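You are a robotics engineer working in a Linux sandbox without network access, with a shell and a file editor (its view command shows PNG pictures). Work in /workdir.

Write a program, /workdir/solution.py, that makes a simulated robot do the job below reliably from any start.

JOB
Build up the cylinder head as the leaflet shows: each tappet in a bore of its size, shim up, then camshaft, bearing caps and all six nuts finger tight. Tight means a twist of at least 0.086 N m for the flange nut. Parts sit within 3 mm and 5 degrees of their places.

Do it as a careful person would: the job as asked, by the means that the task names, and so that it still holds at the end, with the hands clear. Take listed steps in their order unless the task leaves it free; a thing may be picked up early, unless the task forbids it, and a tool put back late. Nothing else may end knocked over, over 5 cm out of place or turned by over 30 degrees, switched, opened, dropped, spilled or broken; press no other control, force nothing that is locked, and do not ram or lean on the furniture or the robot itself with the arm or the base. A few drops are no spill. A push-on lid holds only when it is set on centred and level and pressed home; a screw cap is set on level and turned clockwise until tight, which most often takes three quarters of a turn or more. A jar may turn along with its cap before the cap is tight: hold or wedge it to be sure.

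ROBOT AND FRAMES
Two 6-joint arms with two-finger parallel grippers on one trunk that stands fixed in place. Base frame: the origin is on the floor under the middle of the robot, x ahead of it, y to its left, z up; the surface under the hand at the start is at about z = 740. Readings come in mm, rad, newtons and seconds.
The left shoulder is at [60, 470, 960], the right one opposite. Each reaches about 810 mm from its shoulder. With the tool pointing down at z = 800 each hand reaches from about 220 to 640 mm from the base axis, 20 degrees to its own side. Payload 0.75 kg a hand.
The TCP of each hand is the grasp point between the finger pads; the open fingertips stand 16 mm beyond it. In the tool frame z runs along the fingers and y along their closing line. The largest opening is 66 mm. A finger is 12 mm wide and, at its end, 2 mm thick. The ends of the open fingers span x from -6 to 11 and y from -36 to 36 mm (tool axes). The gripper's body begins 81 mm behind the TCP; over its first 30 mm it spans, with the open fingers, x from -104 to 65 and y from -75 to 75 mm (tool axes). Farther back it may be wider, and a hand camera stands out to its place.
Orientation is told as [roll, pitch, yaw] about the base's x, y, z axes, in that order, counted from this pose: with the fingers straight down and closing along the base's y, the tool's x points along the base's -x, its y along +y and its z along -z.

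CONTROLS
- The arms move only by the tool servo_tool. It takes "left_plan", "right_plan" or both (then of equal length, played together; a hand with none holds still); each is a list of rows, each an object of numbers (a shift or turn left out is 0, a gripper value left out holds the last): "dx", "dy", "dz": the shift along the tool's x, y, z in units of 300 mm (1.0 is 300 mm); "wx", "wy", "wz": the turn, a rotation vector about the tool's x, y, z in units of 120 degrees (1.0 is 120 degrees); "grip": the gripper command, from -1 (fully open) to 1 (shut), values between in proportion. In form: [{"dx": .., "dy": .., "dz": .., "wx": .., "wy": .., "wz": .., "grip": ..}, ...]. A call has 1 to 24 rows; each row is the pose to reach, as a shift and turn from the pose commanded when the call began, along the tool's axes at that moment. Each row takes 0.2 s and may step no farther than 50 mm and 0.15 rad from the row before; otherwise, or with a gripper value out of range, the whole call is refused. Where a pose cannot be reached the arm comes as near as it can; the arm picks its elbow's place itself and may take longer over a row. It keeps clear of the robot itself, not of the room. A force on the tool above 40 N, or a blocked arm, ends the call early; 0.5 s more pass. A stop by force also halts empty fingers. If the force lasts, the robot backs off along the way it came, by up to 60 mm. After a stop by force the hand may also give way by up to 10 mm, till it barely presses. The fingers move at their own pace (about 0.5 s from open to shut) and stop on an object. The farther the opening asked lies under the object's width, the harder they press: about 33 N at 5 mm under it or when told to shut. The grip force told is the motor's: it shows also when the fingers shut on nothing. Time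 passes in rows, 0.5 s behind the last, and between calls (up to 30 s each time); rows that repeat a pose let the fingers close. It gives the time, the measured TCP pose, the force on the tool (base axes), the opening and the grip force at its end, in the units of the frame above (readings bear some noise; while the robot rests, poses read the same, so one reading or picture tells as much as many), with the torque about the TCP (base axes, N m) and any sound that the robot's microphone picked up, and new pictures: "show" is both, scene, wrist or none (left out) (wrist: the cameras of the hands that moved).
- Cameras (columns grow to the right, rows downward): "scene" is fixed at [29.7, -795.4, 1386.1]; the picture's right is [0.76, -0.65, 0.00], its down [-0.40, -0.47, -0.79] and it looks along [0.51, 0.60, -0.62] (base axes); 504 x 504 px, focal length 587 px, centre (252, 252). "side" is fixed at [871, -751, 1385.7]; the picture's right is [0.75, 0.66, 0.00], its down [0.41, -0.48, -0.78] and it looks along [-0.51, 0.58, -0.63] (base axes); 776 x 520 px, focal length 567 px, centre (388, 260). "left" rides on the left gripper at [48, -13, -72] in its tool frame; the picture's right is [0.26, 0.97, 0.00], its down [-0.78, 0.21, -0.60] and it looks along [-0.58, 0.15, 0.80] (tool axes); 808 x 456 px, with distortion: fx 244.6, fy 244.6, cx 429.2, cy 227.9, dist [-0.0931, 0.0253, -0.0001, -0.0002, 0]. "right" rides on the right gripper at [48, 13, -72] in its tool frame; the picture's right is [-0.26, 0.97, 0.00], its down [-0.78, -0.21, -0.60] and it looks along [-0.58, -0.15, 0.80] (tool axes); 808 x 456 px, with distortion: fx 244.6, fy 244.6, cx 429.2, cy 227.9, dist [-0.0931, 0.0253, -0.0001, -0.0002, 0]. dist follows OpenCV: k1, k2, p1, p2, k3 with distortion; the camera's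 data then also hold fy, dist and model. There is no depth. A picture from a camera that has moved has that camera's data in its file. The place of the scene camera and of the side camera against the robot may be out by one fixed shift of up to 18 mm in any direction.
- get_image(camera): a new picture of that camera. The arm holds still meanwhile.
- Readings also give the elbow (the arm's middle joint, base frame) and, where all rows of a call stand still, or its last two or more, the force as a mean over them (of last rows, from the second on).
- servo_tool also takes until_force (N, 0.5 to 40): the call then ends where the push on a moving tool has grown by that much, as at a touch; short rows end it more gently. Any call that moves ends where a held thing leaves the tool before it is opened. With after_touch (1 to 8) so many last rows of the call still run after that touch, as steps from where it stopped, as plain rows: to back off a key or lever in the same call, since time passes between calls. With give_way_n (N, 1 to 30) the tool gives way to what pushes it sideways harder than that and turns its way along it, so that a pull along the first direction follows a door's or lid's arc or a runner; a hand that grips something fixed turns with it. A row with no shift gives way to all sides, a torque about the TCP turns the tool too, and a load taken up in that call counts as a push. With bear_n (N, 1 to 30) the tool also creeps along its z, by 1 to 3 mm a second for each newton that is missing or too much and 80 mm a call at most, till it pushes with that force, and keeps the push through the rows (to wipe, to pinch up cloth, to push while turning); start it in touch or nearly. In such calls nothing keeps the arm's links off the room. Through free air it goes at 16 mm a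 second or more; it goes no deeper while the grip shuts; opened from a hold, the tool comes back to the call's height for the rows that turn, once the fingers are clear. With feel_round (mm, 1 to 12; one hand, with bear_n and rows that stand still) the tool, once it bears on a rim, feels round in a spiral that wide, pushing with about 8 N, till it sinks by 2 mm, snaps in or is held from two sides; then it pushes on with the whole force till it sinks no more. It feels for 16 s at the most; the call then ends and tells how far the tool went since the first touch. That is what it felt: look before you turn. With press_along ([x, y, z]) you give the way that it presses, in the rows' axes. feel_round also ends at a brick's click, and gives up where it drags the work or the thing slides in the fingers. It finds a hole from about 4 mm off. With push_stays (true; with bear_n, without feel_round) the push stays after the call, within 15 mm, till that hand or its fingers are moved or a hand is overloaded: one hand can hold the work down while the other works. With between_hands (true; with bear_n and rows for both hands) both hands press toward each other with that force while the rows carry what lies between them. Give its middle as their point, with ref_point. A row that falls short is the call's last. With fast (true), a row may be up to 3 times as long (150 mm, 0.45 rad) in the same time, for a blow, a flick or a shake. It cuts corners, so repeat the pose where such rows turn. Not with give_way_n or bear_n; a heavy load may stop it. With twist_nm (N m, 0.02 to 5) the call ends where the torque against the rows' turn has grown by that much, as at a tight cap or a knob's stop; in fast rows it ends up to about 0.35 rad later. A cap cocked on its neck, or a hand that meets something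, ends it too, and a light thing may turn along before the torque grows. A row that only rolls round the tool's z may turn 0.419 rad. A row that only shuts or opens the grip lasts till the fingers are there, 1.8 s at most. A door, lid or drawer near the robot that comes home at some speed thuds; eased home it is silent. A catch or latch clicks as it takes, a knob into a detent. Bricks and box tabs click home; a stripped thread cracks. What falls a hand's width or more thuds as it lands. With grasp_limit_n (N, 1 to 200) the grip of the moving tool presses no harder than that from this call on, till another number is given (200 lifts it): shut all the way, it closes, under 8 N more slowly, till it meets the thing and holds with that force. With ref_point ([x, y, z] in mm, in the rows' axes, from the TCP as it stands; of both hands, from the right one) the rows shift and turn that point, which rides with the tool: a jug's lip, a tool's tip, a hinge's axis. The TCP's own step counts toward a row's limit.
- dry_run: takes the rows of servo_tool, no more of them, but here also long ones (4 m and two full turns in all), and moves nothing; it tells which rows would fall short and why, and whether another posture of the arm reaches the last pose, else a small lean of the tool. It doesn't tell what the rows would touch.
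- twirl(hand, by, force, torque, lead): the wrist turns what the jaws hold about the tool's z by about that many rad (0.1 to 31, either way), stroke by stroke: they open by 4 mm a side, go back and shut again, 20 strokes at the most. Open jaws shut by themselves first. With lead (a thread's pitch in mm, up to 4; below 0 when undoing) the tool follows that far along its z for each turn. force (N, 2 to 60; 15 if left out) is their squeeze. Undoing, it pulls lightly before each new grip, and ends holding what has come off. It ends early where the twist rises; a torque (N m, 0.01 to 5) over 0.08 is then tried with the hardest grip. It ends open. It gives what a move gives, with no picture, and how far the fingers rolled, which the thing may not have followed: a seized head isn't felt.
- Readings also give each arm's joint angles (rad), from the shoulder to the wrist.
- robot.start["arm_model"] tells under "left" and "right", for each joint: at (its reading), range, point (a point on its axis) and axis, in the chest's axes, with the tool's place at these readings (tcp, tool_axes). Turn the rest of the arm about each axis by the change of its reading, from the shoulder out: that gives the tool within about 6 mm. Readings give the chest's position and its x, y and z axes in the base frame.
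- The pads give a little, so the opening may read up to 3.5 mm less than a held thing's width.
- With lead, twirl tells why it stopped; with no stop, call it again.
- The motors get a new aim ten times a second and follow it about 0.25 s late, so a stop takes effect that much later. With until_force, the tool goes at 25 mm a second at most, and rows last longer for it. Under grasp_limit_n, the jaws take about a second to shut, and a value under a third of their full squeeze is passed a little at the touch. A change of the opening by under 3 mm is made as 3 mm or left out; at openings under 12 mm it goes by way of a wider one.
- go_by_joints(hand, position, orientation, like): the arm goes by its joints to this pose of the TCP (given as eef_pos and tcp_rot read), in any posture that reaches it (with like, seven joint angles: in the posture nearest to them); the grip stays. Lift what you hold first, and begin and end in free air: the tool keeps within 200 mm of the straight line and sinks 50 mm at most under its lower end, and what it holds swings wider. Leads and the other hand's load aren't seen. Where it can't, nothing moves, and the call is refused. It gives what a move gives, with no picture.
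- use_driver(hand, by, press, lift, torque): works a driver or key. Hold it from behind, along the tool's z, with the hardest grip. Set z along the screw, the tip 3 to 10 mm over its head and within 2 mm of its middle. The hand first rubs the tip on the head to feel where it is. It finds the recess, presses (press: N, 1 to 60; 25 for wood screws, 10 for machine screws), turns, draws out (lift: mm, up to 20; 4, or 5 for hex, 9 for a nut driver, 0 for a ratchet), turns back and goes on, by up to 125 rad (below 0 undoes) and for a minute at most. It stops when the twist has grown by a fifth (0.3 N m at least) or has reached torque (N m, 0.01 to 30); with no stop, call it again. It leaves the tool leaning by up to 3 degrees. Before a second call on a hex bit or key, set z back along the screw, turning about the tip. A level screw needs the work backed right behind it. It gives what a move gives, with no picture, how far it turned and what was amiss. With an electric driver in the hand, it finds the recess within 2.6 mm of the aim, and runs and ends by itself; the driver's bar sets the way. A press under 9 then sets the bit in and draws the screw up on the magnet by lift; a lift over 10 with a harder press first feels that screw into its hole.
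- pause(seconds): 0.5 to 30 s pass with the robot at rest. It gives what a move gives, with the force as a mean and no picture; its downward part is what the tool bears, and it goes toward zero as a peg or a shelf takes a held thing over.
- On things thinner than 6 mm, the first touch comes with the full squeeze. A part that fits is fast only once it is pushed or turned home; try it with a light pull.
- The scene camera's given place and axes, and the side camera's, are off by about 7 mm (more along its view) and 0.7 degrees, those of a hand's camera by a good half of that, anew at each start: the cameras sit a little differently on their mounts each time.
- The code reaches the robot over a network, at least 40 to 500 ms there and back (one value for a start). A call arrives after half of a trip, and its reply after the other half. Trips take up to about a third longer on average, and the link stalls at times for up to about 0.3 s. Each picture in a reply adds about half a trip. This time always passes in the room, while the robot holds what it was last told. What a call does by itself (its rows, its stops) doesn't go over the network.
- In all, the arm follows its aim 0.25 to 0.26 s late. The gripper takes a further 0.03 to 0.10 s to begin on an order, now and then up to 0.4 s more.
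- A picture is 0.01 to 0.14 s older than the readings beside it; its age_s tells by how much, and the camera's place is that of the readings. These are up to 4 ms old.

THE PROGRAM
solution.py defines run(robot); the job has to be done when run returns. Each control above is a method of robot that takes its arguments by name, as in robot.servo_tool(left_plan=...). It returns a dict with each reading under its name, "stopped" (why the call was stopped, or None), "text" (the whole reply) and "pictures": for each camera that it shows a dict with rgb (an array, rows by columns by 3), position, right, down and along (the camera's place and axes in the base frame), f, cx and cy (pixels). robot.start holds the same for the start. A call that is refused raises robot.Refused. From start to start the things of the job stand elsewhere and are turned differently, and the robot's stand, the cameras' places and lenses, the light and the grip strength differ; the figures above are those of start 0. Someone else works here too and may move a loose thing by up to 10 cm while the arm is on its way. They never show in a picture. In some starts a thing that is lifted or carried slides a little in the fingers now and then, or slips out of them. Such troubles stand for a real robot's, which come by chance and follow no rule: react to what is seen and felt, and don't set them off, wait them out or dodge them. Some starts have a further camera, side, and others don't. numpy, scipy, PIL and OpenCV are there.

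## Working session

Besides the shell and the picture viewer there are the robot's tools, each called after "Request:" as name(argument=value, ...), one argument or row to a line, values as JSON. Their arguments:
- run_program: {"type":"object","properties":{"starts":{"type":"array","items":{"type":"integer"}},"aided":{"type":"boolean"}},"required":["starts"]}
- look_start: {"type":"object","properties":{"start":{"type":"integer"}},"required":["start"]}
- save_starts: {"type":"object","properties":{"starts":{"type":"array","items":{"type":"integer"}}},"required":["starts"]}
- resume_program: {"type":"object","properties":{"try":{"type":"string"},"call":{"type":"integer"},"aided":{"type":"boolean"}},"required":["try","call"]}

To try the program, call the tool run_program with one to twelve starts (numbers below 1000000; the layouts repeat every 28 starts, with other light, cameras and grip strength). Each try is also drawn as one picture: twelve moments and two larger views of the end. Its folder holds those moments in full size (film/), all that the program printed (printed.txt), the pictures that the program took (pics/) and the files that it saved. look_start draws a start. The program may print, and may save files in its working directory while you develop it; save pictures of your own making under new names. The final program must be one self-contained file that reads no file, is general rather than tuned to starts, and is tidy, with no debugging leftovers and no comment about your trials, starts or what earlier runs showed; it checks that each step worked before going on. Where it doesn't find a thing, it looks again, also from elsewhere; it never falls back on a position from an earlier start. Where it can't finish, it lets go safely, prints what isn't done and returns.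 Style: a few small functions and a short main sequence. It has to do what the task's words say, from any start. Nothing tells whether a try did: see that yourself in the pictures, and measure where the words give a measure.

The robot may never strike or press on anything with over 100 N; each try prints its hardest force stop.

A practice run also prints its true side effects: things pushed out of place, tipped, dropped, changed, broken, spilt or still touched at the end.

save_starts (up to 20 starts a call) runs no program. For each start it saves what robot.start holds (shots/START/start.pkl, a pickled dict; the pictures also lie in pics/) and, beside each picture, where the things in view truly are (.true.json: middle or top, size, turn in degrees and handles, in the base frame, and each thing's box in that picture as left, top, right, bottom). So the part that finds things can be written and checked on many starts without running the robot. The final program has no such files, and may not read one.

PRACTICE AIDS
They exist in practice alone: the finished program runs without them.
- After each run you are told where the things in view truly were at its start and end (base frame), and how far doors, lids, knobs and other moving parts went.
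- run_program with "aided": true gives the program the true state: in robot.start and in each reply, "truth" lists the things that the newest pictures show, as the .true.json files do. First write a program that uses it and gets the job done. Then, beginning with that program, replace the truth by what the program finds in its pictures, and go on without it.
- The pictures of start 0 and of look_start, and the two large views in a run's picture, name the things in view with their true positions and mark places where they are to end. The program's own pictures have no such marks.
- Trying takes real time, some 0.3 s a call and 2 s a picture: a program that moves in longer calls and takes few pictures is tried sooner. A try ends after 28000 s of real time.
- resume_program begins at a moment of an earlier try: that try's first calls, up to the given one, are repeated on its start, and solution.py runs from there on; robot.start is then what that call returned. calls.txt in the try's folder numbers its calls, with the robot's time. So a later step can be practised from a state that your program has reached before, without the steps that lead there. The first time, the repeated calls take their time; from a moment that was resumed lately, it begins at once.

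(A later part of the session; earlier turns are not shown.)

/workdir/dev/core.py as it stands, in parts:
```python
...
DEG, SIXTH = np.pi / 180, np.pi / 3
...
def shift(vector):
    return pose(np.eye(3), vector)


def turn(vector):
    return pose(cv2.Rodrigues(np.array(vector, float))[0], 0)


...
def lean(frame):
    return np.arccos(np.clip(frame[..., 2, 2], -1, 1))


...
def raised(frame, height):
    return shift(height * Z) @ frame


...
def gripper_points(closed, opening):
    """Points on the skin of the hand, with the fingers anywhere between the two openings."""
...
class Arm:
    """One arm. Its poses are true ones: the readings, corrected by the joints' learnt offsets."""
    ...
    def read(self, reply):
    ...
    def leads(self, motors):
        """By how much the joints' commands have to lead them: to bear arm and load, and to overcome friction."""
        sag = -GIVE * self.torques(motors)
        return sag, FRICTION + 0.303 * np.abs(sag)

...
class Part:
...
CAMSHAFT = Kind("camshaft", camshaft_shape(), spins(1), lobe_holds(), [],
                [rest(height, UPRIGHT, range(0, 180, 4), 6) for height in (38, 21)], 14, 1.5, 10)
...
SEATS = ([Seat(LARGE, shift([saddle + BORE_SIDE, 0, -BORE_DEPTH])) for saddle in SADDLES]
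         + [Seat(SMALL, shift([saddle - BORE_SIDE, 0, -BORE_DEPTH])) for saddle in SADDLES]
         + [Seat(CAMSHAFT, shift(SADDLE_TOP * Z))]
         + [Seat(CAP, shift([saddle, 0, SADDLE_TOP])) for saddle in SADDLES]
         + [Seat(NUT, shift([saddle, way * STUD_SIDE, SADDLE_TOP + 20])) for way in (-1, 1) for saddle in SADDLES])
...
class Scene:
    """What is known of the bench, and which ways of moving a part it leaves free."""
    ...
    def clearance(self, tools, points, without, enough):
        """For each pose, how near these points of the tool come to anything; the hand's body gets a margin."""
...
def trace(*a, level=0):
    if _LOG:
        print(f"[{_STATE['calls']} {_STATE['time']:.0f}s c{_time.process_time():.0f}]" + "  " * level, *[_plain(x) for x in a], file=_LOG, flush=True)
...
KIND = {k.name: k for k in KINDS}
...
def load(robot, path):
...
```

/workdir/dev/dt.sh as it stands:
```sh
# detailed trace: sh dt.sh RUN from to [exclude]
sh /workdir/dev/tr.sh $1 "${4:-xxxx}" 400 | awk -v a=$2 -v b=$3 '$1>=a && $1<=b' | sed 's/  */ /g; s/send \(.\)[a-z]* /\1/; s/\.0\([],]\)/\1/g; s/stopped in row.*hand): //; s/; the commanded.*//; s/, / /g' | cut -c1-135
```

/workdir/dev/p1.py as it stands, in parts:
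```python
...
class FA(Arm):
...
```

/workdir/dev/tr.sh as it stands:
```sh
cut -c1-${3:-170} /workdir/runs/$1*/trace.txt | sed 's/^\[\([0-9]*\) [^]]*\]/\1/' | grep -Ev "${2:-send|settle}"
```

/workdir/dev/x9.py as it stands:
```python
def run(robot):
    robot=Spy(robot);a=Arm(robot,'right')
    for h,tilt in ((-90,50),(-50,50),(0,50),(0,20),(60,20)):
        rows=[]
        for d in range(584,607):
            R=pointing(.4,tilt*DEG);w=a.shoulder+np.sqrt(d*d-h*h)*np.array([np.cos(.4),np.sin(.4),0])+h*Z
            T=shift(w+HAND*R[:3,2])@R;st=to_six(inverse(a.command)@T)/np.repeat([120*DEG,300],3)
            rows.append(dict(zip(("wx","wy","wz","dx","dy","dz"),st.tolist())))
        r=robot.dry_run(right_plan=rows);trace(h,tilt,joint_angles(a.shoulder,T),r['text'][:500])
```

```bash
cd /workdir; cat > tmp/a.py <<'E'
from core import *
import re,sys,glob
A=Arm.__new__(Arm);A.weight=0;A.shoulder=np.zeros(3)
f='/workdir/runs/%s/trace.txt'%sys.argv[1]
side=sys.argv[2];lo,hi=int(sys.argv[3]),int(sys.argv[4]);W=int(sys.argv[5])
R=[];last=None
for m in re.finditer(r'\[(\d+) [^\]]*\] +send %s (\d+) at \[(.*?)\] e \[(.*?)\] q \[(.*?)\]'%side,open(f).read()):
    e,q=(np.array(m[i].split(),float) for i in(4,5))
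    if last is not None:
        s,fr=A.leads(q/1000);d=q-last;R.append(np.r_[int(m[1]),np.where((abs(d)>6),e-1000*(s+np.sign(d)*fr),np.nan),np.sign(d)])
    last=q
R=np.array(R)
for k in range(lo,hi,W):
    o=[]
    for j in range(1,7):
        r=R[(R[:,0]>=k)&(R[:,0]<k+W)&np.isfinite(R[:,j])]
        o.append('%9s'%'/'.join('%d'%np.median(r[r[:,6+j]==s,j]).round() if (r[:,6+j]==s).sum()>0 else '' for s in(-1,1)))
    print(k,' '.join(o))
E
dev/py ../tmp/a.py 036_start72 right 0 1180 40
```

```text
0       1/0     -1/-1       1/6      -3/1      -4/2      -1/2
40       0/0       4/1     -4/-3       1/0       3/0      0/-2
80       -4/       -7/        /4        /7        2/       -8/
120         /         /         /         /         /         /
160       1/0       0/3     -5/-3       2/1       2/3      -4/2
200       -4/       0/1      0/-3      3/-7      2/-1      5/-3
240      1/-2       1/1     -3/-1      3/-3       2/1      4/-2
280     -5/-1      1/-5       4/1      2/-2      -8/1     -2/-5
320      -2/0      2/-1      1/-3      1/-3       4/6     -2/-2
360      1/-2     -1/-3       0/1      0/-4     -2/-1      3/-6
400     -2/-1      0/-1      4/-5     -2/-5      3/-1      4/-1
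440     -1/-4     -1/-2       5/0       1/0      3/-4      -6/3
480     -2/-3      0/-2      0/-4      -1/0       3/4      -2/0
520        /1     23/-6    10/-13      1/-5     10/-5     17/-2
560      1/-1     -3/-6      10/3      0/-2     -4/-3       2/3
600      -1/1     46/-6    17/-16      -2/4     11/-9       4/0
640       0/0     -4/-7      17/7      0/-6     -1/-8       0/6
680        /0     -5/-9     19/-2    -2/-12      7/-4      12/1
720      -1/1     43/-7     19/-9     0/-11     10/-7      12/0
760       /-3     -4/-5      10/6      4/-5      1/-6      2/-4
800         /     -5/-7       9/4      2/-3      6/-3        5/
840       -1/     -7/-6     11/11       /-7      1/-7      8/-5
880       /-1       /-7       13/        2/       /-5      7/-1
920     -2/-3     -8/-9     13/11       1/3      0/-5     -2/-4
960       -2/    -13/-8     20/21      1/-2     -2/-7       3/4
1000      0/-1     -5/-7      15/8     -1/-4      0/-4       4/4
1040         /         /         /         /         /        6/
1080         /     -2/-4       6/6        3/        7/      7/-1
1120         /         /         /         /      /-11        7/
1160        /4         /         /         /        0/        /2
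```

```bash
cd /workdir; ls runs/036_start72; sed -n 880,884p runs/036_start72/calls.txt | cut -c1-600; sed -n 1,60p dev/lab.py
```

```text
calls.txt
film
film.png
found.pkl
pics
printed.txt
seat0.pkl
seat1.pkl
seat10.pkl
seat11.pkl
seat12.pkl
seat2.pkl
seat3.pkl
seat4.pkl
seat5.pkl
seat6.pkl
seat7.pkl
seat8.pkl
seat9.pkl
solution.py
trace.txt
views00.pkl
views01.pkl
views02.pkl
views03.pkl
views04.pkl
views05.pkl
views06.pkl
views07.pkl
880 1727.6 s servo_tool
881 1728.6 s servo_tool
882 1729.7 s servo_tool
883 1730.7 s servo_tool
884 1731.8 s servo_tool
```

```bash
cd /workdir; sh dev/dt.sh 036_start58 338 372 | cut -c1-150; cat dev/p9.py; sed -n 1,40p dev/p1.py
```

```text
338 r2 at [449 6.3 842.4] e [1 -3 -11 2 -5 -4] q [848 862 978 129 1010 -477] w 26.6 F [-0.4 -3 3.7] 
338 lower [0.5 0.7 2.2] strain 5.93
339 r2 at [448.4 6.4 837] e [-1 -7 -8 4 -2 -4] q [850 870 979 127 1005 -476] w 26.6 F [-3.3 -4 1.1] 
339 lower [-0.2 0.5 -3.2] strain 1.38
340 head (97 0.72) [-0.3 0.3 -0.3 -0.2 -0.2 0.7]
340 in hand (89 0.95) [-0.4 0.3 0.1 0.2 -0.1 -0.2] w 26.6 lean 1.16 TRUE [450 6 817] yaw -11.0 tilt 1 off [-1. 1.9 -1.4]
340 lowered [0 0.9 0.2 0.3 0.4 -2.8]
341 r4 at [449 7.3 839.2] e [-0 -31 -1 2 -4 -2] q [850 869 974 126 1007 -474] w 43.4 F [-6.3 -6.9 -1.5] 
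342 r6 at [449.9 7.9 874.2] e [0 -59 -7 -0 -1 4] q [850 836 918 117 1095 -460] w 43.4 F [-1 -1.6 -3.8] 
343 head (125 0.83) [-0.2 -0.1 0 0.2 -0.6 -0]
343 inspect (79 1.0) [-0.3 -1 -0 0.8 -0.6 -0.6] TRUE [450 6 811] yaw -11.0 tilt 0 off [-0.9 1.7 -1.3]
343 SAVED seat5 343
343 PLAN camshaft [291.6 -63.8 778.7] right 4.96 tilt 10 
344 r1 at [450.5 8.1 877.1] e [-0 -58 1 3 -9 3] q [850 835 910 114 1103 -459] w 61.6 F [-1.6 -1.7 -2.9] 
344 cross right 920 [294.6 -37.1 829.8]
345 r4 at [451.5 8.8 920] e [-2 -56 -13 4 6 -1] q [852 811 812 101 1219 -437] w 61.6 F [0.1 -0.1 -4.7] 
346 r5 at [295.2 -36.3 921.4] e [2 -44 2 8 9 -5] q [929 543 1293 363 1363 -690] w 61.6 F [5.6 7.3 -1.4] 
347 r10 at [293.4 -36.6 830.7] e [-2 -3 1 5 -3 -9] q [930 665 1403 395 1156 -778] w 61.6 F [0 0.3 1.1] 
348 locate (152 0.64) [3 -0.6 -0 1.2 0.3 -0.6]
349 r1 at [293.6 -36.8 830] e [-2 -5 2 6 -3 -7] q [930 667 1402 394 1157 -780] w 49.3 F [0.6 0.4 1.4] 
350 r6 at [295 -34 796.1] e [-5 -7 -3 10 -9 -9] q [914 754 1380 452 1131 -844] w 49.3 F [-4 -5.3 2.2] 
351 locate (133 0.59) [-3.6 0.3 0.1 -0.3 0.1 0.7]
351 centre [0.1 2.2 11.3]
352 r2 at [295.2 -35.7 793.6] e [2 -29 4 2 -5 -0] q [920 755 1381 427 1127 -835] w 49.3 F [0 -1.2 -1.2] 
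352 centre [0.4 0.3 8.7]
352 lower [0.4 0.3 8.7] strain 0.0
353 r2 at [294 -35.8 787.5] e [1 -9 4 1 -4 3] q [927 761 1389 416 1105 -831] w 49.3 F [0.6 -0.5 1.9] 
353 lower [-0.5 0.1 2.5] strain 0.0
354 r2 at [293.5 -35.3 786.1] e [1 -25 6 -1 -8 -4] q [931 761 1394 412 1095 -821] w 49.3 F [3 4 -0.4] 
354 lower [-0.9 0.6 1.1] strain 0.0
355 r2 at [295.3 -35.8 784.9] e [-2 -27 4 2 -2 -5] q [930 760 1398 406 1084 -822] w 49.3 F [3.3 5.1 -0.1] 
355 lower [0.9 0.2 -0.2] strain 0.0
355 centre [0.9 0.2 0.8]
356 locate (126 0.55) [0 -0.1 0 -0.4 -0.1 -0.1]
356 grasp error [0.7 -0.9 -0.1 0.6 0.8 0.1] TRUE [293 -45 780] yaw -93.0 tilt 0 off [-0.6 2. -1.1]
357 r3 at [295 -35.7 784.9] e [-3 -26 3 1 -1 -7] q [931 759 1399 407 1083 -820] w 34.3 F [2.9 3.8 0.9] 
357 shut 34.3 33.88
358 r1 at [295.2 -35 785.5] e [-2 -50 -20 10 8 -3] q [932 760 1394 403 1085 -812] w 33.9 F [-2 -3.8 -9.3] 
359 !! stopped the held thing left the tool
359 r6 at [307.6 -17.2 823.8] e [2 -42 -29 -4 18 7] q [930 751 1267 390 1198 -757] w 0.0 F [2.5 3 0.6] the held thing left the tool
359 TROUBLE the held thing left the tool
361 LOST camshaft [304.2 -44.5 817] TRUE [294 -37 780] yaw -94.0 tilt 18 off [11.5 12.6 37.3]
362 r5 at [308.2 -14.3 876.6] e [-0 -29 -9 -6 0 7] q [930 671 1228 383 1288 -722] w 0.0 F [-0.6 0.4 -3.8] 
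363 cross right 780 [296.2 -77.4 915]
364 r6 at [295.4 -77.6 915] e [3 -39 -4 -6 2 8] q [1027 308 1660 -3 1006 -87] w 0.0 F [3.7 6.8 -1.4] 
365 r1 at [295.5 -77.8 915.4] e [1 -38 -4 -1 1 4] q [1028 308 1660 -7 1007 -83] w 66.1 F [2.8 4 -2.2] 
366 found camshaft (170 0.74) 34.89 [292.4 -34.8 778.6] 18.98 TRUE [294 -37 780] yaw -94.0 tilt 18 off [-1.6 2.2 -1.4]
366 PLAN camshaft [291.2 -54.9 778.5] left inf tilt 145 
366 LOST camshaft [291.2 -54.9 778.5] TRUE [294 -37 780] yaw -94.0 tilt 18 off [-1.6 2.2 -1.4]
366 TROUBLE no way to bring the camshaft to its place
367 cross right 780 [283.8 -87.9 915]
368 r1 at [284.1 -87.7 914.5] e [3 -43 4 2 -4 -0] q [1038 268 1723 -5 988 -89] w 66.1 F [4.4 6.9 0.3] 
369 found camshaft (204 0.78) 36.02 [292.8 -34.6 778.3] 19.36 TRUE [294 -37 780] yaw -94.0 tilt 18 off [-1.2 2.4 -1.7]
369 PLAN camshaft [291.7 -54.7 778.3] left inf tilt 145 
369 LOST camshaft [291.7 -54.7 778.3] TRUE [294 -37 780] yaw -94.0 tilt 18 off [-1.2 2.4 -1.7]
369 TROUBLE no way to bring the camshaft to its place
370 cross right 780 [284.2 -87.7 915]
371 r1 at [283.7 -88 914.4] e [0 -38 -12 -4 4 4] q [1038 267 1725 -3 987 -85] w 66.1 F [1.8 3.6 -2.1] 
372 found camshaft (200 0.77) 35.38 [292.4 -34.6 778.2] 19.98 TRUE [294 -37 780] yaw -94.0 tilt 18 off [-1.6 2.4 -1.8]
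372 PLAN camshaft [291.3 -54.8 778.1] left inf tilt 145 
372 LOST camshaft [291.3 -54.8 778.1] TRUE [294 -37 780] yaw -94.0 tilt 18 off [-1.6 2.4 -1.8]
372 TROUBLE no way to bring the camshaft to its place
from p1 import *
for s in map(int,sys.argv[1:]) if sys.argv[1:] else range(28):
    S=scene(s);part=next(p for p in S.parts if p.kind is CAMSHAFT);seat=SEATS[6];o=''
    S.parts=[p for p in S.parts if p.kind not in(LARGE,SMALL)]+[Part(x.kind,S.head@x.frame) for x in SEATS[:6]]
    if s in(1,4): S.cradle=None
    for k in range(5):
        c,arm,h,stops=S.plan(part,seat);p=part.frame@h.tool
        st=S.choose_stop(arm,part,h,stops);q=st.frame@h.tool;arm.weight=13;a,b=arm.motors_for(p),arm.motors_for(q)
        o+=' | %s c%.1f q2 %.2f>%.2f T%.0f>%.0f hand %d>%d roll %d%s'%(arm.side[0],c,a[1],b[1],arm.torques(a)[1],arm.torques(b)[1],*(180-np.degrees(lean(f)) for f in(p,q)),np.degrees(to_six(inverse(S.head)@st.frame)[0]),'' if st.guided else ' relay');arm.weight=0
        part.frame=raised(st.frame,-1.5*bool(st.guided))
        if st.guided and lean(st.frame)<.02: break
    print(s,o,flush=True)
from core import *
import os,pickle,sys,time,core
lay=pickle.load(open('/workdir/tmp/layouts2.pkl','rb'))
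class FA(Arm):
    def __init__(s,side):
        s.side=side;s.way=1 if side=='left' else -1;s.shoulder=np.array([60.,470*s.way,960]);s.offsets=np.zeros(6);s.load=None;s.weight=0
def scene(s,dx=0):
    H,th=lay[s];H=upright([H[0,3]+dx,H[1,3],DECK],90*DEG if H.shape!=(4,4) else heading(H))
    S=Scene([FA('left'),FA('right')],H)
    for t in th:
        k=KIND[t['name']]
        if k is CAMSHAFT:
            F=upright(t['centre'],np.radians(t['yaw']+180))@shift(-20.2*X)@turn(np.radians({1:126,4:-33}.get(s,0))*X)
            S.cradle=upright([*F[:2,3],PLATE],heading(F)) if t['centre'][2]>775 else upright([H[0,3]-167,H[1,3]-10,PLATE],90*DEG)
        else: F=upright([*t['centre'][:2],744],np.radians(t['yaw']))
        S.parts.append(Part(k,F));S.first_places.append((k,F))
    return S
def route(S,part,seat):
    txt=''
    try:
        for k in range(5):
            c,arm,h,stops=S.plan(part,seat);p=S.choose_stop(arm,part,h,[Stop(part.frame,0,0)]).frame@h.tool
            st=S.choose_stop(arm,part,h,stops);q=st.frame@h.tool
            txt+='%s%d'%(arm.side[0],tilt_of(h))
            if part.fallen or seat.kind is CAMSHAFT: txt+='[%d,%d]'%tuple(round(180-np.degrees(lean(f))) for f in(p,q))
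            e=S.effort(arm,np.array([p,q]),h.width,part).max()
            if e>.6: txt+='(%.1f)'%e
            l=np.degrees(lean(st.frame));txt+='/%d'%round(l) if l>1 else ''
            if st.guided: break
            part.frame=st.frame;txt+='d' if part.frame[2,3]>800 else 'c' if abs(part.frame[2,3]-751)<1 else 't'
    except Trouble: txt+='XXX'
    return txt
if __name__=='__main__':
  for s in map(int,sys.argv[1:]):
    S=scene(s);o=[];t0=time.time()
    for seat in SEATS[:int(os.environ.get('N',16))]:
        w=(S.head@seat.frame)[:3,3]
        part=min((p for p in S.parts if p.kind is seat.kind and not p.seat),key=lambda p:length(p.middle-w))
        txt=route(S,part,seat)
        part.frame=S.head@seat.frame;part.seat=seat
```

```bash
cd /workdir; cat src/2_shapes.py | sed -n 150,289p; grep -n "def load" -A14 dev/*.py | grep -v core.py | head -40
```

```text
SADDLES, STUD_SIDE, BORE_SIDE = (-92.0, 0.0, 92.0), 23.0, 26.1
SADDLE_TOP, STUD_TOP, BORE_DEPTH = 28.9, 61.3, 15.3
FINGERTIP = 16.8


def head_shape():
    """Origin in the middle of the deck, x towards the sprocket end."""
    shape = Shape()
    shape.box([-146.3, -59.6, BENCH - DECK], [146.3, 59.6, 0])
    for way in (-1, 1):
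        shape.line([way * 146.3, -50, 0], [way * 146.3, 50, 0], -way * X, Z, 1, 20)
        shape.line([-146.3, way * 59.6, 4.3], [146.3, way * 59.6, 4.3], -way * Y, Z, 1, 40)
        shape.box([-146.3, way * 52.6, 0], [146.3, way * 59.6, 4.3])
        for along in (-119.1, -101.1, 101.1, 119.1):
            shape.ring(np.array([along, way * 74, -58.7]), 4.9, 1, 6)
    for saddle in SADDLES:
        for along, radius in ((saddle + BORE_SIDE, 17.0), (saddle - BORE_SIDE, 14.55)):
            shape.ring(along * X, radius, -1, 32)
            shape.ring(along * X - BORE_DEPTH * Z, 8.4, -1, 16)
            shape.pits.append((along * X, radius))
        shape.box([saddle - 8, -31.7, 0], [saddle + 8, 31.7, SADDLE_TOP - 12.2])
        for way in (-1, 1):
            face, end, top = saddle + way * 7.75, way * 31.7, SADDLE_TOP
            shape.box([saddle - 8, way * 9.8, 0], [saddle + 8, end, top])
            shape.rod([saddle, way * STUD_SIDE, top], [saddle, way * STUD_SIDE, STUD_TOP], 3.65, -1, (8, 4, 6))
            shape.line([face, -31.7, 0], [face, 31.7, 0], Z, way * X, -1, 12)
            shape.line([saddle - 7, end, 0], [saddle + 7, end, 0], Z, way * Y, -1, 4)
            shape.line([saddle - 7, end, top], [saddle + 7, end, top], -Z, way * Y, -1, 4)
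            shape.line([saddle - 7, way * 12.2, top], [saddle + 7, way * 12.2, top], way * Y, Z, 1, 4)
            for side in (-1, 1):
                shape.line([face, side * 12.2, top], [face, side * 31.7, top], -Z, way * X, -1, 5)
                shape.line([face, side * 31.7, 0], [face, side * 31.7, top], -side * Y, way * X, 0, 5)
    return shape


def finger_shape(opening):
    """Both fingers in the tool frame; each is a wedge that widens away from its tip."""
    shape = Shape(not_black)
    shape.low, shape.high = np.array([-30, -80, -90]), np.array([30, 80, FINGERTIP])
    for way in (-1, 1):
        inner = opening / 2 + 0.15
        tip = np.array([0, way * inner, FINGERTIP])
        far, near = np.array([-0.36, way * 0.099, -1]), np.array([0.21, way * 0.412, -1])
        shape.line(tip + 7.1 * X, tip - 0.8 * X, -Z, -Z, -1, 8)
        shape.line(tip - 1.53 * X + far, tip - 1.53 * X + 50 * far, X, X - Z, -1, 24)
        corner = tip + [7.8, way * 2.88, 0]
        shape.line(corner + near, corner + 33 * near, -X, -X - Z, -1, 24)
        normals = unit(np.array([Z, [1, 0, 0.21], [-1, 0, 0.36], [0, -way, -0.099], [0, way, 0.412]]))
        shape.blocks.append((normals, (normals * [tip, corner, tip - 1.53 * X, tip, corner]).sum(1)))
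    return shape


def tappet_shape(radius):
    shape = Shape(whiteness)
    shape.rod(0 * Z, 27 * Z, radius)
    shape.ring(27 * Z, radius - 0.4, SHINY, 30)
    shape.ring(27 * Z, radius - 2.62, -SHINY, 42)
    shape.ring(0 * Z, radius - 0.2, SHINY, 54, -Z)
    shape.band(0.3, 26.7, radius, SHINY, 72)
    shape.band(12, 15, radius, -1, 30)
    return shape


def cap_shape():
    shape, half, end = Shape(whiteness, whiteness), 7.9, 31.85
    shape.box([-half, -end, 0], [half, end, 20])
    shape.face([(half, end, 20), (-half, end, 20), (-half, -end, 20), (half, -end, 20)], 2.6)
    arch = [(half, -12.2 * np.cos(angle), 12.2 * np.sin(angle)) for angle in np.linspace(0, np.pi, 15)]
    for spin in spins(2):
        shape.face(carried(spin, [*arch, (half, end, 0), (half, end, 20), (half, -end, 20), (half, -end, 0)]), 2.6)
        shape.face(carried(spin, [(half, end, 0), (-half, end, 0), (-half, end, 20), (half, end, 20)]), 1.3)
        shape.face(carried(spin, [(half, 12.2, 0), (-half, 12.2, 0), (-half, end, 0), (half, end, 0)]), 2.2)
        for height, axis in ((0, -Z), (20, Z)):
            shape.ring(carried(spin, [0, STUD_SIDE, height]), 4.45, -SHINY, 16, axis)
    return shape


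def nut_shape():
    shape, corners = Shape(warmth, whiteness), 7.5 * spins(6)[:, :3, 1]
    shape.rod(0 * Z, 1.6 * Z, 7.7, 1, (0, 12, 0))
    shape.rod(1.7 * Z, 12 * Z, 6.5, 1, (6, 0, 0), corners)
    shape.face(corners + 12 * Z, 1.5)
    shape.ring(0 * Z, 7.5, SHINY, 24, -Z)
    shape.band(0, 0.9, 7.9, SHINY, 42)
    for height, axis in ((0, -Z), (12, Z)):
        shape.ring(height * Z, 4.08, -SHINY, 30, axis)
    for one, other in zip(np.roll(corners, 1, 0), corners):
        shape.face([one + 1.8 * Z, other + 1.8 * Z, other + 12 * Z, one + 12 * Z], 1.1)
    return shape


def camshaft_shape():
    """Origin in the middle journal, x towards the sprocket, the outer lobes' noses up."""
    shape = Shape(shade)
    shape.rod(-133.3 * X, 173.7 * X, 12, 0, (40, 0, 0))
    lobes = [saddle + way * BORE_SIDE for saddle in SADDLES for way in (-1, 1)]
    for lobe, roll in zip(lobes, (0, 120, 120, -120, -120, 0)):
        nose = turn(roll * DEG * X)[:3, 2]
        for out, radius, count in ((0, 16.4, 10), (8.1, 11.7, 8), (16.3, 7, 6)):
            shape.rod((lobe - 6) * X + out * nose, (lobe + 6) * X + out * nose, radius, -1, (3, count, count))
        for way in (-1, 1):
            shape.ring((lobe + 6 * way) * X, 12, 1, 20, way * X)
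    for collar in (81, 103):
        shape.rod((collar - 1.2) * X, (collar + 1.2) * X, 15.5, 0, (0, 10, 10))
    shape.rod(159.5 * X, 164 * X, 28, -1, (2, 20, 20))
    return shape


def cradle_shape():
    """Origin in the middle of the plate's top."""
    shape = slab_shape([-114.5, -27.5, BENCH - PLATE], [114.5, 27.5, 0])
    for post in (-92, 46):
        shape.box([post - 5.5, -25, 0], [post + 5.5, 25, 30])
    return shape


def slab_shape(corner, opposite):
    shape = Shape()
    shape.box(corner, opposite)
    return shape


def gripper_points(closed, opening):
    """Points on the skin of the hand, with the fingers anywhere between the two openings."""
    points = []
    for back in (0, 2, *range(5, 58, 4), 63, 69, 80):
        thin = -1.5 - 0.36 * min(back, 60), 7.8 + 0.21 * min(back, 60) + 8 * (48 < back < 70)
        wide = closed / 2 + 0.1 * back, opening / 2 + 2.3 + 0.41 * min(back, 48)
        ticks = [np.linspace(low, high, 2 + int((high - low) / 5)) for low, high in (thin, wide)]
        points += [(x, way * y, FINGERTIP - back) for x, y, way in itertools.product(*ticks, (-1, 1))
                   if x in thin or y in wide]
    points += itertools.product((-22, 25), np.linspace(-77, 77, 11), (-81, -100))
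    points += itertools.product((-30, 30), (-35, 35), (-130, -165, -200))
    bumps = (47, -80), (57, -70), (66, -80), (57, -90), (35, -80), (-50, -112), (-75, -102), (-104, -90), (-124, -125)
    return np.array(points + [(x, y, z) for x, z in bumps for y in (-24, -8, 8, 24)])


HEAD, CRADLE = head_shape(), cradle_shape()
BEAM, LEAFLET = slab_shape([-150, -650, BENCH], [205, 650, 915]), slab_shape([-220, -60, 0], [260, 0, 310])

dev/cal2.py:6:def loads(q):
dev/cal2.py-7-    # gravity torque shapes on each joint (N m, rough masses)
dev/cal2.py-8-    A=Rz(q[0])@Ry(q[1]);B=A@Ry(q[2]);C=B@Rz(q[3]);E=C@Ry(q[4]);R=E@Rz(q[5])
dev/cal2.py-9-    el=A@UP;wr=el+B[:,2]*FO
dev/cal2.py-10-    pts=[(.8,el*.6,1),(.35,el+B[:,2]*110,2),(.45,el+B[:,2]*260,3),(.15,wr+R[:,2]*45,4),(.6,wr+R[:,2]*95-R[:,0]*12,5)]
dev/cal2.py-11-    ax=[(np.zeros(3),np.array([0,0,1.])),(np.zeros(3),A[:,1]),(el,A[:,1]),(el,B[:,2]),(wr,C[:,1]),(wr,R[:,2])]
dev/cal2.py-12-    return np.array([sum(np.cross(p-o,[0,0,-9.81e-3*m])@a for m,p,k in pts if k>=j) for j,(o,a) in enumerate(ax)])
dev/cal2.py-13-def log6(T): return np.r_[Rot.from_matrix(T[:3,:3]).as_rotvec(),T[:3,3]]
dev/cal2.py-14-if __name__=='__main__':
dev/cal2.py-15-  for s,(H0,obs) in D.items():
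dev/cal2.py-16-    obs=[o for o in obs if o['q']>.5]
dev/cal2.py-17-    for o in obs:
dev/cal2.py-18-        o['qr']=ik(o['read'],o['side']);o['tau']=loads(o['qr']);o['dir']=np.sign(o['qr']-ik(o['prev'],o['side']));o['X']=inv(o['read'])@o['cam'];o['e']=ik(o['cmd'],o['side'])-o['qr']
dev/cal2.py-19-    def res(x,mode,full=False):
dev/cal2.py-20-        H=H0@se3(np.r_[0,0,x[0],x[1:4]]);out=[]
--
--
dev/dbg.py:68:def load(robot, path):
dev/dbg.py-69-    d = _pickle.load(open(path, "rb"))
dev/dbg.py-70-    robot.start.setdefault("pictures", {})
dev/dbg.py-71-    for s in ("left", "right"): robot.start["pictures"].setdefault(s, dict(right=X, down=Y, along=Z, position=Z))
dev/dbg.py-72-    job = Job(robot); arms = job.arms; _STATE["calls"] = d["calls"]
dev/dbg.py-73-    for a, v in zip(arms, d["arms"]): vars(a).update(v)
dev/dbg.py-74-    job.scene.head = d["head"]; job.scene.cradle = d["cradle"]; job.scene.bare_spots = d.get("bare", []); vars(job).update(d["job"]); job.scene.first_places = [(KIND[k], f) for k, f in d["firsts"]]
dev/dbg.py-75-    for v in d["parts"]:
dev/dbg.py-76-        p = Part(KIND[v["kind"]], v["frame"]); vars(p).update({**v, "kind": p.kind, "seat": None if v["seat"] is None else SEATS[v["seat"]]}); job.scene.parts.append(p)
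dev/dbg.py-77-    return job
dev/dbg.py-78-def _troubled(job, trouble):
dev/dbg.py-79-    _STATE["troubles"] = _STATE.get("troubles", 0) + 1
dev/dbg.py-80-    r = job.arms[0].robot.get_image(camera="scene")
dev/dbg.py-81-    if _STATE["troubles"] > _STATE.get("most", 12) or _STATE["calls"] > _STATE.get("last", 2000): raise SystemExit("too many troubles")
dev/dbg.py-82-Job.troubled = _troubled
--
dev/geo.py:20:def load(f):
dev/geo.py-21-    c=json.load(open(f+'.json'));c['bgr']=cv2.imread(f+'.png');c['rgb']=c['bgr'][...,::-1].copy();return c
```

```bash
cd /workdir; cat > dev/off.py <<'E'
from p1 import *
def state(folder,name):
    d=pickle.load(open('/workdir/runs/%s/%s.pkl'%(folder,name),'rb'))
    S=Scene([FA('left'),FA('right')],d['head']);S.cradle=d['cradle'];S.first_places=[(KIND[k],f) for k,f in d['firsts']];S.bare_spots=d.get('bare',[])
    for a,v in zip(S.arms,d['arms']): a.offsets=v['offsets']
    for v in d['parts']:
        p=Part(KIND[v['kind']],v['frame']);vars(p).update({**v,'kind':p.kind,'seat':None if v['seat'] is None else SEATS[v['seat']]});S.parts.append(p)
    return S
E
cat > tmp/a.py <<'E'
from off import *
S=state('036_start58','seat5');part=next(p for p in S.parts if p.kind is CAMSHAFT)
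print(part.frame.round(2),S.cradle[:3,3],[np.degrees(a.offsets).round(1) for a in S.arms])
F0=part.frame
for dy,roll in((0,0),(8,19),(8,-19)):
  part.frame=shift([0,dy,0])@F0@turn(roll*DEG*X)
  print('dy',dy,'roll',roll)
  for arm in S.arms:
    rows={}
    for h in CAMSHAFT.holds:
        t=part.frame@h.tool
        if lean(t)<130*DEG: continue
        room=min(arm.room(t),arm.room(raised(t,40)))
        if room<=0: continue
        gap=S.clearance(t[None],gripper_points(h.width,h.width+5),part,9)[0]
        out=round(np.degrees(np.arctan2(t[0,2],-t[2,2])));rows.setdefault(out,[]).append('%d:%.2f/%.0f'%(np.degrees(np.arcsin(t[1,2])),room,gap))
    for k in sorted(rows): print(arm.side,k,' '.join(rows[k]))
E
dev/py ../tmp/a.py | cut -c1-220 | head -90
```

```text
[[  0.05  -1.    -0.02 291.58]
 [  1.     0.05   0.   -63.78]
 [ -0.    -0.02   1.   778.75]
 [  0.     0.     0.     1.  ]] [291.58 -63.78 751.  ] [array([ 1. , -0.3,  0.1, -2.1,  1.3, -1.7]), array([-0.1, -0.4,  0.6,  0.8, -0.8,  2.2])]
dy 0 roll 0
left -40 -28:0.22/-8 -23:0.18/-8 -18:0.13/-8 -13:0.06/-8 -13:0.03/-8 -18:0.11/-8 -23:0.17/-8 -28:0.21/-8
left -31 -33:0.34/-8 -28:0.32/-8 -28:0.31/-8 -33:0.33/-8
left -30 -23:0.28/-6 -18:0.24/-6 -13:0.19/-6 -13:0.17/-6 -18:0.23/-6 -23:0.27/-6
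left -29 -8:0.12/-6 -3:0.03/-3 -8:0.10/-6
left -21 -34:0.41/-5 -29:0.40/-6 -29:0.39/-6 -34:0.41/-5
left -20 -24:0.37/-5 -19:0.34/-0 -14:0.29/0 -14:0.28/1 -19:0.32/0 -24:0.36/-4
left -19 -9:0.24/0 -4:0.17/1 0:0.08/2 0:0.04/5 -4:0.15/4 -9:0.22/2
left 9 -30:0.01/-8
left 10 -25:0.10/-8 -20:0.23/-8 -15:0.22/-8 -10:0.17/-8 -10:0.43/-8 -15:0.38/-8 -20:0.25/-8 -25:0.12/-8
left 11 -5:0.13/-8 0:0.11/-8 4:0.10/-8 4:0.25/-8 0:0.32/-8 -5:0.38/-8
left 12 9:0.10/-8 14:0.09/-8 14:0.05/-8 9:0.17/-8
left 20 -11:0.43/-11 -16:0.29/-12 -21:0.15/-10 -26:0.01/-8
left 21 8:0.21/-10 3:0.29/-10 -1:0.35/-11 -6:0.41/-11
left 22 18:0.00/-12 13:0.12/-12
left 30 -26:0.03/-12 -16:0.28/-12 -21:0.15/-12 -26:0.04/-12
left 31 8:0.23/-12 3:0.30/-12 -1:0.36/-12 -6:0.41/-12 -11:0.41/-12
left 32 18:0.03/-12 13:0.14/-12
left 40 -32:0.11/-12 -27:0.17/-12 -22:0.25/-12 -17:0.20/-12 -17:0.35/-12 -22:0.25/-12 -27:0.18/-12 -32:0.11/-12
left 41 -12:0.10/-12 -7:0.03/-12 7:0.21/-12 2:0.28/-12 -2:0.34/-12 -7:0.39/-12 -12:0.43/-12
left 42 17:0.03/-12 12:0.13/-12
right -49 2:0.04/-8 7:0.11/-8 12:0.17/-8 12:0.19/-8 7:0.13/-8 2:0.07/-8
right -39 -8:0.01/-8 -3:0.10/-8 1:0.17/-8 6:0.23/-8 6:0.25/-8 1:0.19/-8 -3:0.12/-8 -8:0.04/-8
right -38 11:0.28/-8 16:0.32/-8 21:0.36/-8 26:0.39/-8 26:0.40/-8 21:0.37/-8 16:0.33/-8 11:0.29/-8
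right -37 31:0.41/-8 31:0.42/-8
right -30 -13:0.05/-6 -13:0.08/-6
right -29 -8:0.14/-6 -3:0.22/-3 1:0.28/-2 6:0.33/-3 6:0.35/-3 1:0.29/-1 -3:0.24/-3 -8:0.17/-6
right -28 11:0.38/-5 16:0.41/-6 21:0.45/-6 26:0.47/-7 26:0.48/-8 21:0.46/-6 16:0.43/-6 11:0.39/-6
right -27 31:0.49/-8 36:0.51/-8 36:0.51/-8 31:0.50/-8
right -20 -19:0.08/-0 -14:0.17/0 -14:0.20/1 -19:0.11/0
right -19 -9:0.25/0 -4:0.31/1 0:0.37/2 5:0.42/4 5:0.43/7 0:0.38/5 -4:0.33/4 -9:0.27/2
right -18 10:0.46/6 15:0.50/5 20:0.53/2 25:0.55/-0 25:0.55/-0 20:0.53/1 15:0.51/5 10:0.47/8
right -17 30:0.50/1 35:0.46/0 35:0.45/-1 30:0.49/2
right 9 -30:0.10/-8 -30:0.02/-8 -35:0.02/-8
right 10 -25:0.20/-8 -20:0.28/-8 -15:0.35/-8 -10:0.41/-8 -25:0.00/-8
right 11 -5:0.47/-8 0:0.52/-8 4:0.53/-8 4:0.03/-8 0:0.01/-8
right 12 9:0.39/-8 14:0.26/-8 19:0.13/-8 24:0.00/-8 19:0.11/-8 14:0.12/-8 9:0.06/-8
right 19 -36:0.02/-11 -31:0.13/-10
right 20 -26:0.22/-8 -21:0.30/-9 -16:0.37/-12 -11:0.43/-10
right 21 -6:0.49/-11 -1:0.54/-11 3:0.48/-10 8:0.35/-10
right 22 13:0.22/-12 18:0.09/-12
right 29 -36:0.04/-12 -31:0.14/-12
right 30 -26:0.22/-12 -21:0.29/-12 -16:0.36/-12
right 31 -11:0.42/-12 -6:0.48/-12 -1:0.52/-12 3:0.50/-12 8:0.39/-12 8:0.03/-12
right 32 13:0.27/-12 18:0.17/-12 23:0.10/-12 28:0.04/-12 28:0.03/-12 23:0.09/-12 18:0.16/-12 13:0.12/-12
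right 33 33:0.02/-12 33:0.03/-12
right 40 -32:0.12/-12 -27:0.20/-12 -22:0.27/-12 -17:0.33/-12
right 41 -12:0.39/-12 -7:0.44/-12 -2:0.49/-12 2:0.53/-12 7:0.48/-12 7:0.31/-12 2:0.22/-12 -2:0.15/-12 -7:0.09/-12 -12:0.04/-12
right 42 12:0.40/-12 17:0.33/-12 22:0.27/-12 27:0.24/-12 27:0.24/-12 22:0.27/-12 17:0.33/-12 12:0.39/-12
dy 8 roll 19
left -40 -33:0.28/-8 -33:0.28/-8
left -39 -28:0.26/-8 -23:0.22/-8 -18:0.17/-8 -13:0.11/-8 -13:0.09/-8 -18:0.15/-8 -23:0.20/-8 -28:0.24/-8
left -38 -8:0.03/-8
left -10 -34:0.30/0 -29:0.36/0 -29:0.37/0 -34:0.31/0
left -9 -24:0.44/0 -19:0.44/0 -14:0.41/0 -9:0.37/0 -9:0.35/0 -14:0.40/0 -19:0.43/0 -24:0.45/0
left -8 -4:0.32/0 0:0.25/0 5:0.17/0 5:0.14/0 0:0.23/0 -4:0.30/0
left -7 10:0.07/0 10:0.02/1
left 0 -35:0.11/-2 -30:0.16/-2 -30:0.18/-3 -35:0.12/-2
left 1 -25:0.25/-3 -20:0.36/-4 -15:0.40/-4 -10:0.33/-5 -10:0.42/-5 -15:0.46/-4 -20:0.37/-4 -25:0.26/-3
left 2 -5:0.29/-5 0:0.25/-6 4:0.22/-6 4:0.24/-6 0:0.31/-6 -5:0.37/-5
left 3 9:0.18/-6 14:0.07/-7 14:0.02/-7 9:0.15/-7
left 11 -25:0.08/-8 -20:0.20/-8 -15:0.20/-8 -10:0.15/-8 -10:0.46/-8 -15:0.35/-8 -20:0.22/-8 -25:0.09/-8
left 12 -5:0.11/-8 0:0.09/-8 4:0.08/-8 4:0.29/-8 0:0.36/-8 -5:0.42/-8
left 13 9:0.08/-8 14:0.08/-8 19:0.03/-8 14:0.12/-8 9:0.22/-8
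left 21 -11:0.40/-12 -16:0.27/-12 -21:0.13/-12
left 22 8:0.25/-12 3:0.32/-12 -1:0.38/-12 -6:0.44/-12
left 23 18:0.05/-12 13:0.16/-12
left 31 -26:0.03/-12 -21:0.02/-12 -16:0.27/-12 -21:0.14/-12 -26:0.04/-12
left 32 8:0.26/-12 3:0.32/-12 -1:0.38/-12 -6:0.43/-12 -11:0.39/-12
left 33 18:0.08/-12 13:0.18/-12
left 41 -27:0.18/-12 -22:0.25/-12 -17:0.26/-12 -17:0.35/-12 -22:0.26/-12 -27:0.19/-12
left 42 -12:0.15/-12 -7:0.07/-12 -2:0.00/-12 7:0.24/-12 2:0.30/-12 -2:0.36/-12 -7:0.41/-12 -12:0.45/-12
left 43 17:0.07/-12 12:0.16/-12
right -48 2:0.02/-9 7:0.10/-8 12:0.16/-8 12:0.18/-8 7:0.12/-8 2:0.05/-8
right -47 17:0.21/-8 17:0.22/-8
right -38 -3:0.08/-8 1:0.16/-8 6:0.22/-7 6:0.24/-7 1:0.18/-8 -3:0.11/-8 -8:0.02/-8
right -37 11:0.27/-8 16:0.31/-8 21:0.35/-8 26:0.38/-8 26:0.39/-8 21:0.36/-8 16:0.33/-8 11:0.29/-8
right -36 31:0.41/-8 36:0.43/-8 36:0.43/-8 31:0.42/-8
right -9 -24:0.04/0 -19:0.15/0 -14:0.23/0 -9:0.31/0 -9:0.27/0 -14:0.25/0 -19:0.18/0 -24:0.08/0
right -8 -4:0.37/0 0:0.43/0 5:0.48/0 5:0.38/0 0:0.33/0 -4:0.29/0
right -7 10:0.52/0 15:0.54/0 20:0.44/1 25:0.35/1 25:0.34/0 20:0.43/1 15:0.52/1 10:0.44/1
right -6 30:0.28/1 35:0.25/1 35:0.24/0 30:0.28/0
right 0 -30:0.04/-3
right 1 -25:0.12/-3 -20:0.22/-4 -15:0.30/-4 -10:0.37/-5 -10:0.14/-5 -15:0.13/-4 -20:0.12/-4 -25:0.12/-3
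right 2 -5:0.43/-5 0:0.48/-6 4:0.53/-6 4:0.23/-6 0:0.19/-6 -5:0.16/-5
right 3 9:0.51/-6 14:0.39/-7 19:0.27/-7 24:0.17/-7 24:0.16/-8 19:0.26/-7 14:0.36/-7 9:0.28/-7
```

View /workdir/runs/036_start58/film.png

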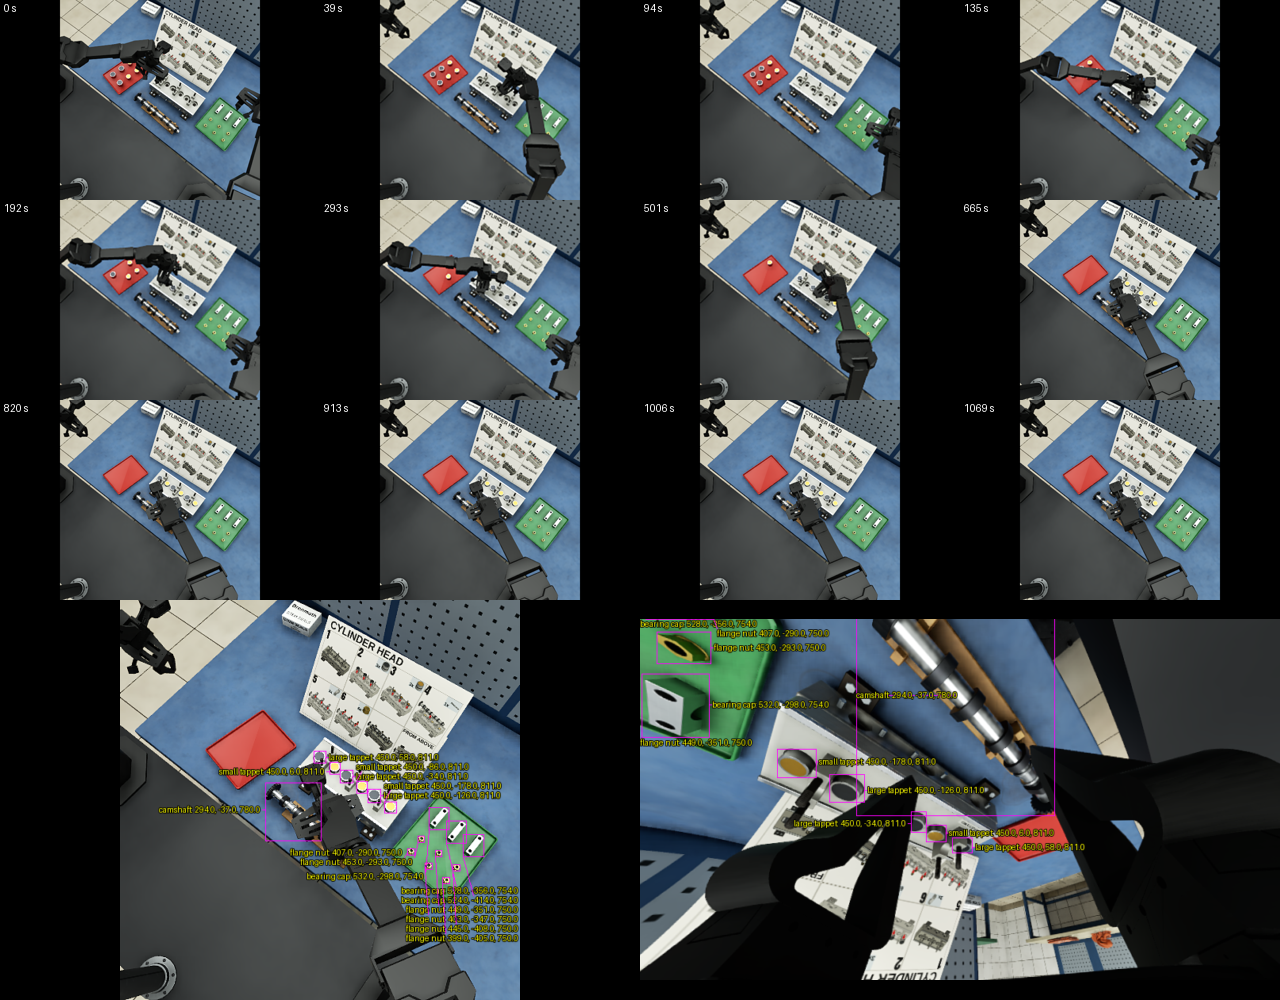

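```bash
cd /workdir; grep -l "dry_run" dev/*.py; grep -il beam dev/*.py | head; ls runs | awk -F_ '{print $1}' | uniq -c | tr '\n' ' '
```

```text
dev/x9.py
dev/core.py
      1 004       1 005       1 006       3 007       6 008       3 009       1 010       1 011       3 012       1 013       1 014       1 015       1 016       1 017       1 018       1 019       1 020       1 021       4 022       4 023       6 024       1 025       6 026       1 027       6 028       1 029       1 030       1 031       3 032       3 033       6 034       8 035      12 036 
```

```bash
cd /workdir; grep -n "dry_run" -B6 -A6 dev/x9.py | cut -c1-220 | head -50; grep -h -i "itself" runs/0*/trace.txt runs/0*/printed.txt | cut -c1-260 | head; sed -n 1,67p dev/dbg.py | cut -c1-200
```

```text
3-    for h,tilt in ((-90,50),(-50,50),(0,50),(0,20),(60,20)):
4-        rows=[]
5-        for d in range(584,607):
6-            R=pointing(.4,tilt*DEG);w=a.shoulder+np.sqrt(d*d-h*h)*np.array([np.cos(.4),np.sin(.4),0])+h*Z
7-            T=shift(w+HAND*R[:3,2])@R;st=to_six(inverse(a.command)@T)/np.repeat([120*DEG,300],3)
8-            rows.append(dict(zip(("wx","wy","wz","dx","dy","dz"),st.tolist())))
9:        r=robot.dry_run(right_plan=rows);trace(h,tilt,joint_angles(a.shoulder,T),r['text'][:500])
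import pickle as _pickle, time as _time, os as _os
np.set_printoptions(precision=2, suppress=True, linewidth=250)
_LOG = open("trace.txt", "w") if _os.path.exists("solution.py") and "runs" in _os.getcwd() else None
_STATE = dict(calls=0, t0=_time.time(), time=0, pics=0)
def _plain(x):
    if isinstance(x, (float, np.floating)): return round(float(x), 2)
    if isinstance(x, np.integer): return int(x)
    if isinstance(x, np.ndarray): return "[" + " ".join("%g" % round(float(v), 1) for v in x.ravel()) + "]"
    if isinstance(x, (tuple, list)): return type(x)(_plain(v) for v in x) if type(x) in (tuple, list) else x
    return x
def trace(*a, level=0):
    if _LOG:
        print(f"[{_STATE['calls']} {_STATE['time']:.0f}s c{_time.process_time():.0f}]" + "  " * level, *[_plain(x) for x in a], file=_LOG, flush=True)
class Spy:
    def __init__(s, robot): s.robot, s.start, s.Refused, s.truth = robot, robot.start, robot.Refused, robot.start.get("truth")
    def __getattr__(s, name):
        if _STATE["calls"] > _STATE.get("last", 1e9) + 100: raise SystemExit("too many calls")
        def call(**kw):
            r = getattr(s.robot, name)(**kw); _STATE["calls"] += 1; _STATE["time"] = r.get("time", _STATE["time"])
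            if r.get("truth"): s.truth = _STATE["truth"] = r["truth"]
            if r.get("pictures"): _STATE["pics"] = _STATE["calls"]
            if any("reach" in k for k in r): trace("!! reach", [k for k in r if "reach" in k])
            if r.get("stopped"): trace("!! stopped", r["stopped"])
            if "sound" in r.get("text", "") or "heard" in r.get("text", ""): trace("!! sound", [l for l in r["text"].split("\n") if "sound" in l or "heard" in l])
            return r
        return call
def deviation(a, b): return (to_six(inverse(a) @ b) * [57.3, 57.3, 57.3, 1, 1, 1]).round(1)
def tilt_of(h): return round(np.degrees(np.arctan2(-h.tool[2,0],-h.tool[2,2])))
def versus(part):
    c = carried(part.frame, (part.kind.shape.low + part.kind.shape.high) / 2)
    t = [t for t in _STATE.get("truth") or [] if t["name"] == part.kind.name]
    if not t: return ""
    t = min(t, key=lambda t: length(t["centre"] - c))
    return "TRUE %s yaw %s tilt %s off %s" % (t["centre"], t["yaw"], t["tilt"], (c - t["centre"]).round(1))
def keep(tag, view, arm, job, part=None, match=None, **more):
    d = dict(tag=tag, call=_STATE["calls"], jpg=cv2.imencode(".png", view.rgb)[1], camera=view.camera, focal=view.focal, centre=view.centre, lens=view.lens,
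             tool=arm.tool, opening=arm.opening, side=arm.side, head=job.scene.head, cradle=job.scene.cradle, parts=[(KINDS.index(p.kind) if 0 else p.kind.name, p.frame) for p in job.scene.parts],
             kind=part and part.kind.name, guess=part and part.frame, frame=match and match.frame, truth=_STATE.get("truth"), more=more)
    with open("views%02d.pkl" % (_STATE["calls"] // 150), "ab") as f: _pickle.dump(d, f)
def kept(folder, lo=0, hi=9999):
    import glob
    out = []
    for name in sorted(glob.glob(folder + "/views*.pkl")):
      with open(name, "rb") as f:
        while True:
            try: d = _pickle.load(f)
            except EOFError: break
            if not lo <= d.get("call", 0) <= hi: continue
            v = View(dict(rgb=cv2.imdecode(d["jpg"], 1), f=d["focal"][0], fy=d["focal"][1], cx=d["centre"][0] + .5, cy=d["centre"][1] + .5, dist=d["lens"]), d["camera"])
            if "tool" in d: v.blinds = [(finger_shape(d["opening"]), d["tool"])]
            if "parts" in d: v.blinds += [(HEAD, d["head"])] + [(KIND[n].shape, F) for n, F in d["parts"]]
            v.info = d; out.append(v)
    return out
def drawn(view, items, k=1, box=None):
    im = cv2.resize(view.rgb[..., ::-1], None, fx=k, fy=k, interpolation=cv2.INTER_CUBIC)
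    for shape, frame in items:
        for p in view.edges(shape, frame)[1]:
            cv2.circle(im, tuple((((p + .5) * k - .5) * 16).round().astype(int).tolist()), 12 if k < 2 else 20, (255, 0, 255), -1, cv2.LINE_AA, 4)
    if box is not None:
        c = np.clip(view.pixels(np.array(box[0], float)), box[1], view.size - box[1]); x0, y0 = ((c - box[1]) * k).astype(int); n = int(2 * box[1] * k)
        im = im[y0:y0 + n, x0:x0 + n].copy()
    return im
KIND = {k.name: k for k in KINDS}
def save(job, name):
    d = dict(arms=[{k: getattr(a, k) for k in ("offsets", "command", "mount", "astray")} for a in job.arms], head=job.scene.head, cradle=job.scene.cradle, job={k: getattr(job, k) for k in ("last_seen"
             parts=[{**vars(p), "kind": p.kind.name, "seat": next((i for i, s in enumerate(SEATS) if s is p.seat), None)} for p in job.scene.parts], calls=_STATE["calls"])
    _pickle.dump(d, open("%s.pkl" % name, "wb")); trace("SAVED", name, _STATE["calls"])
```

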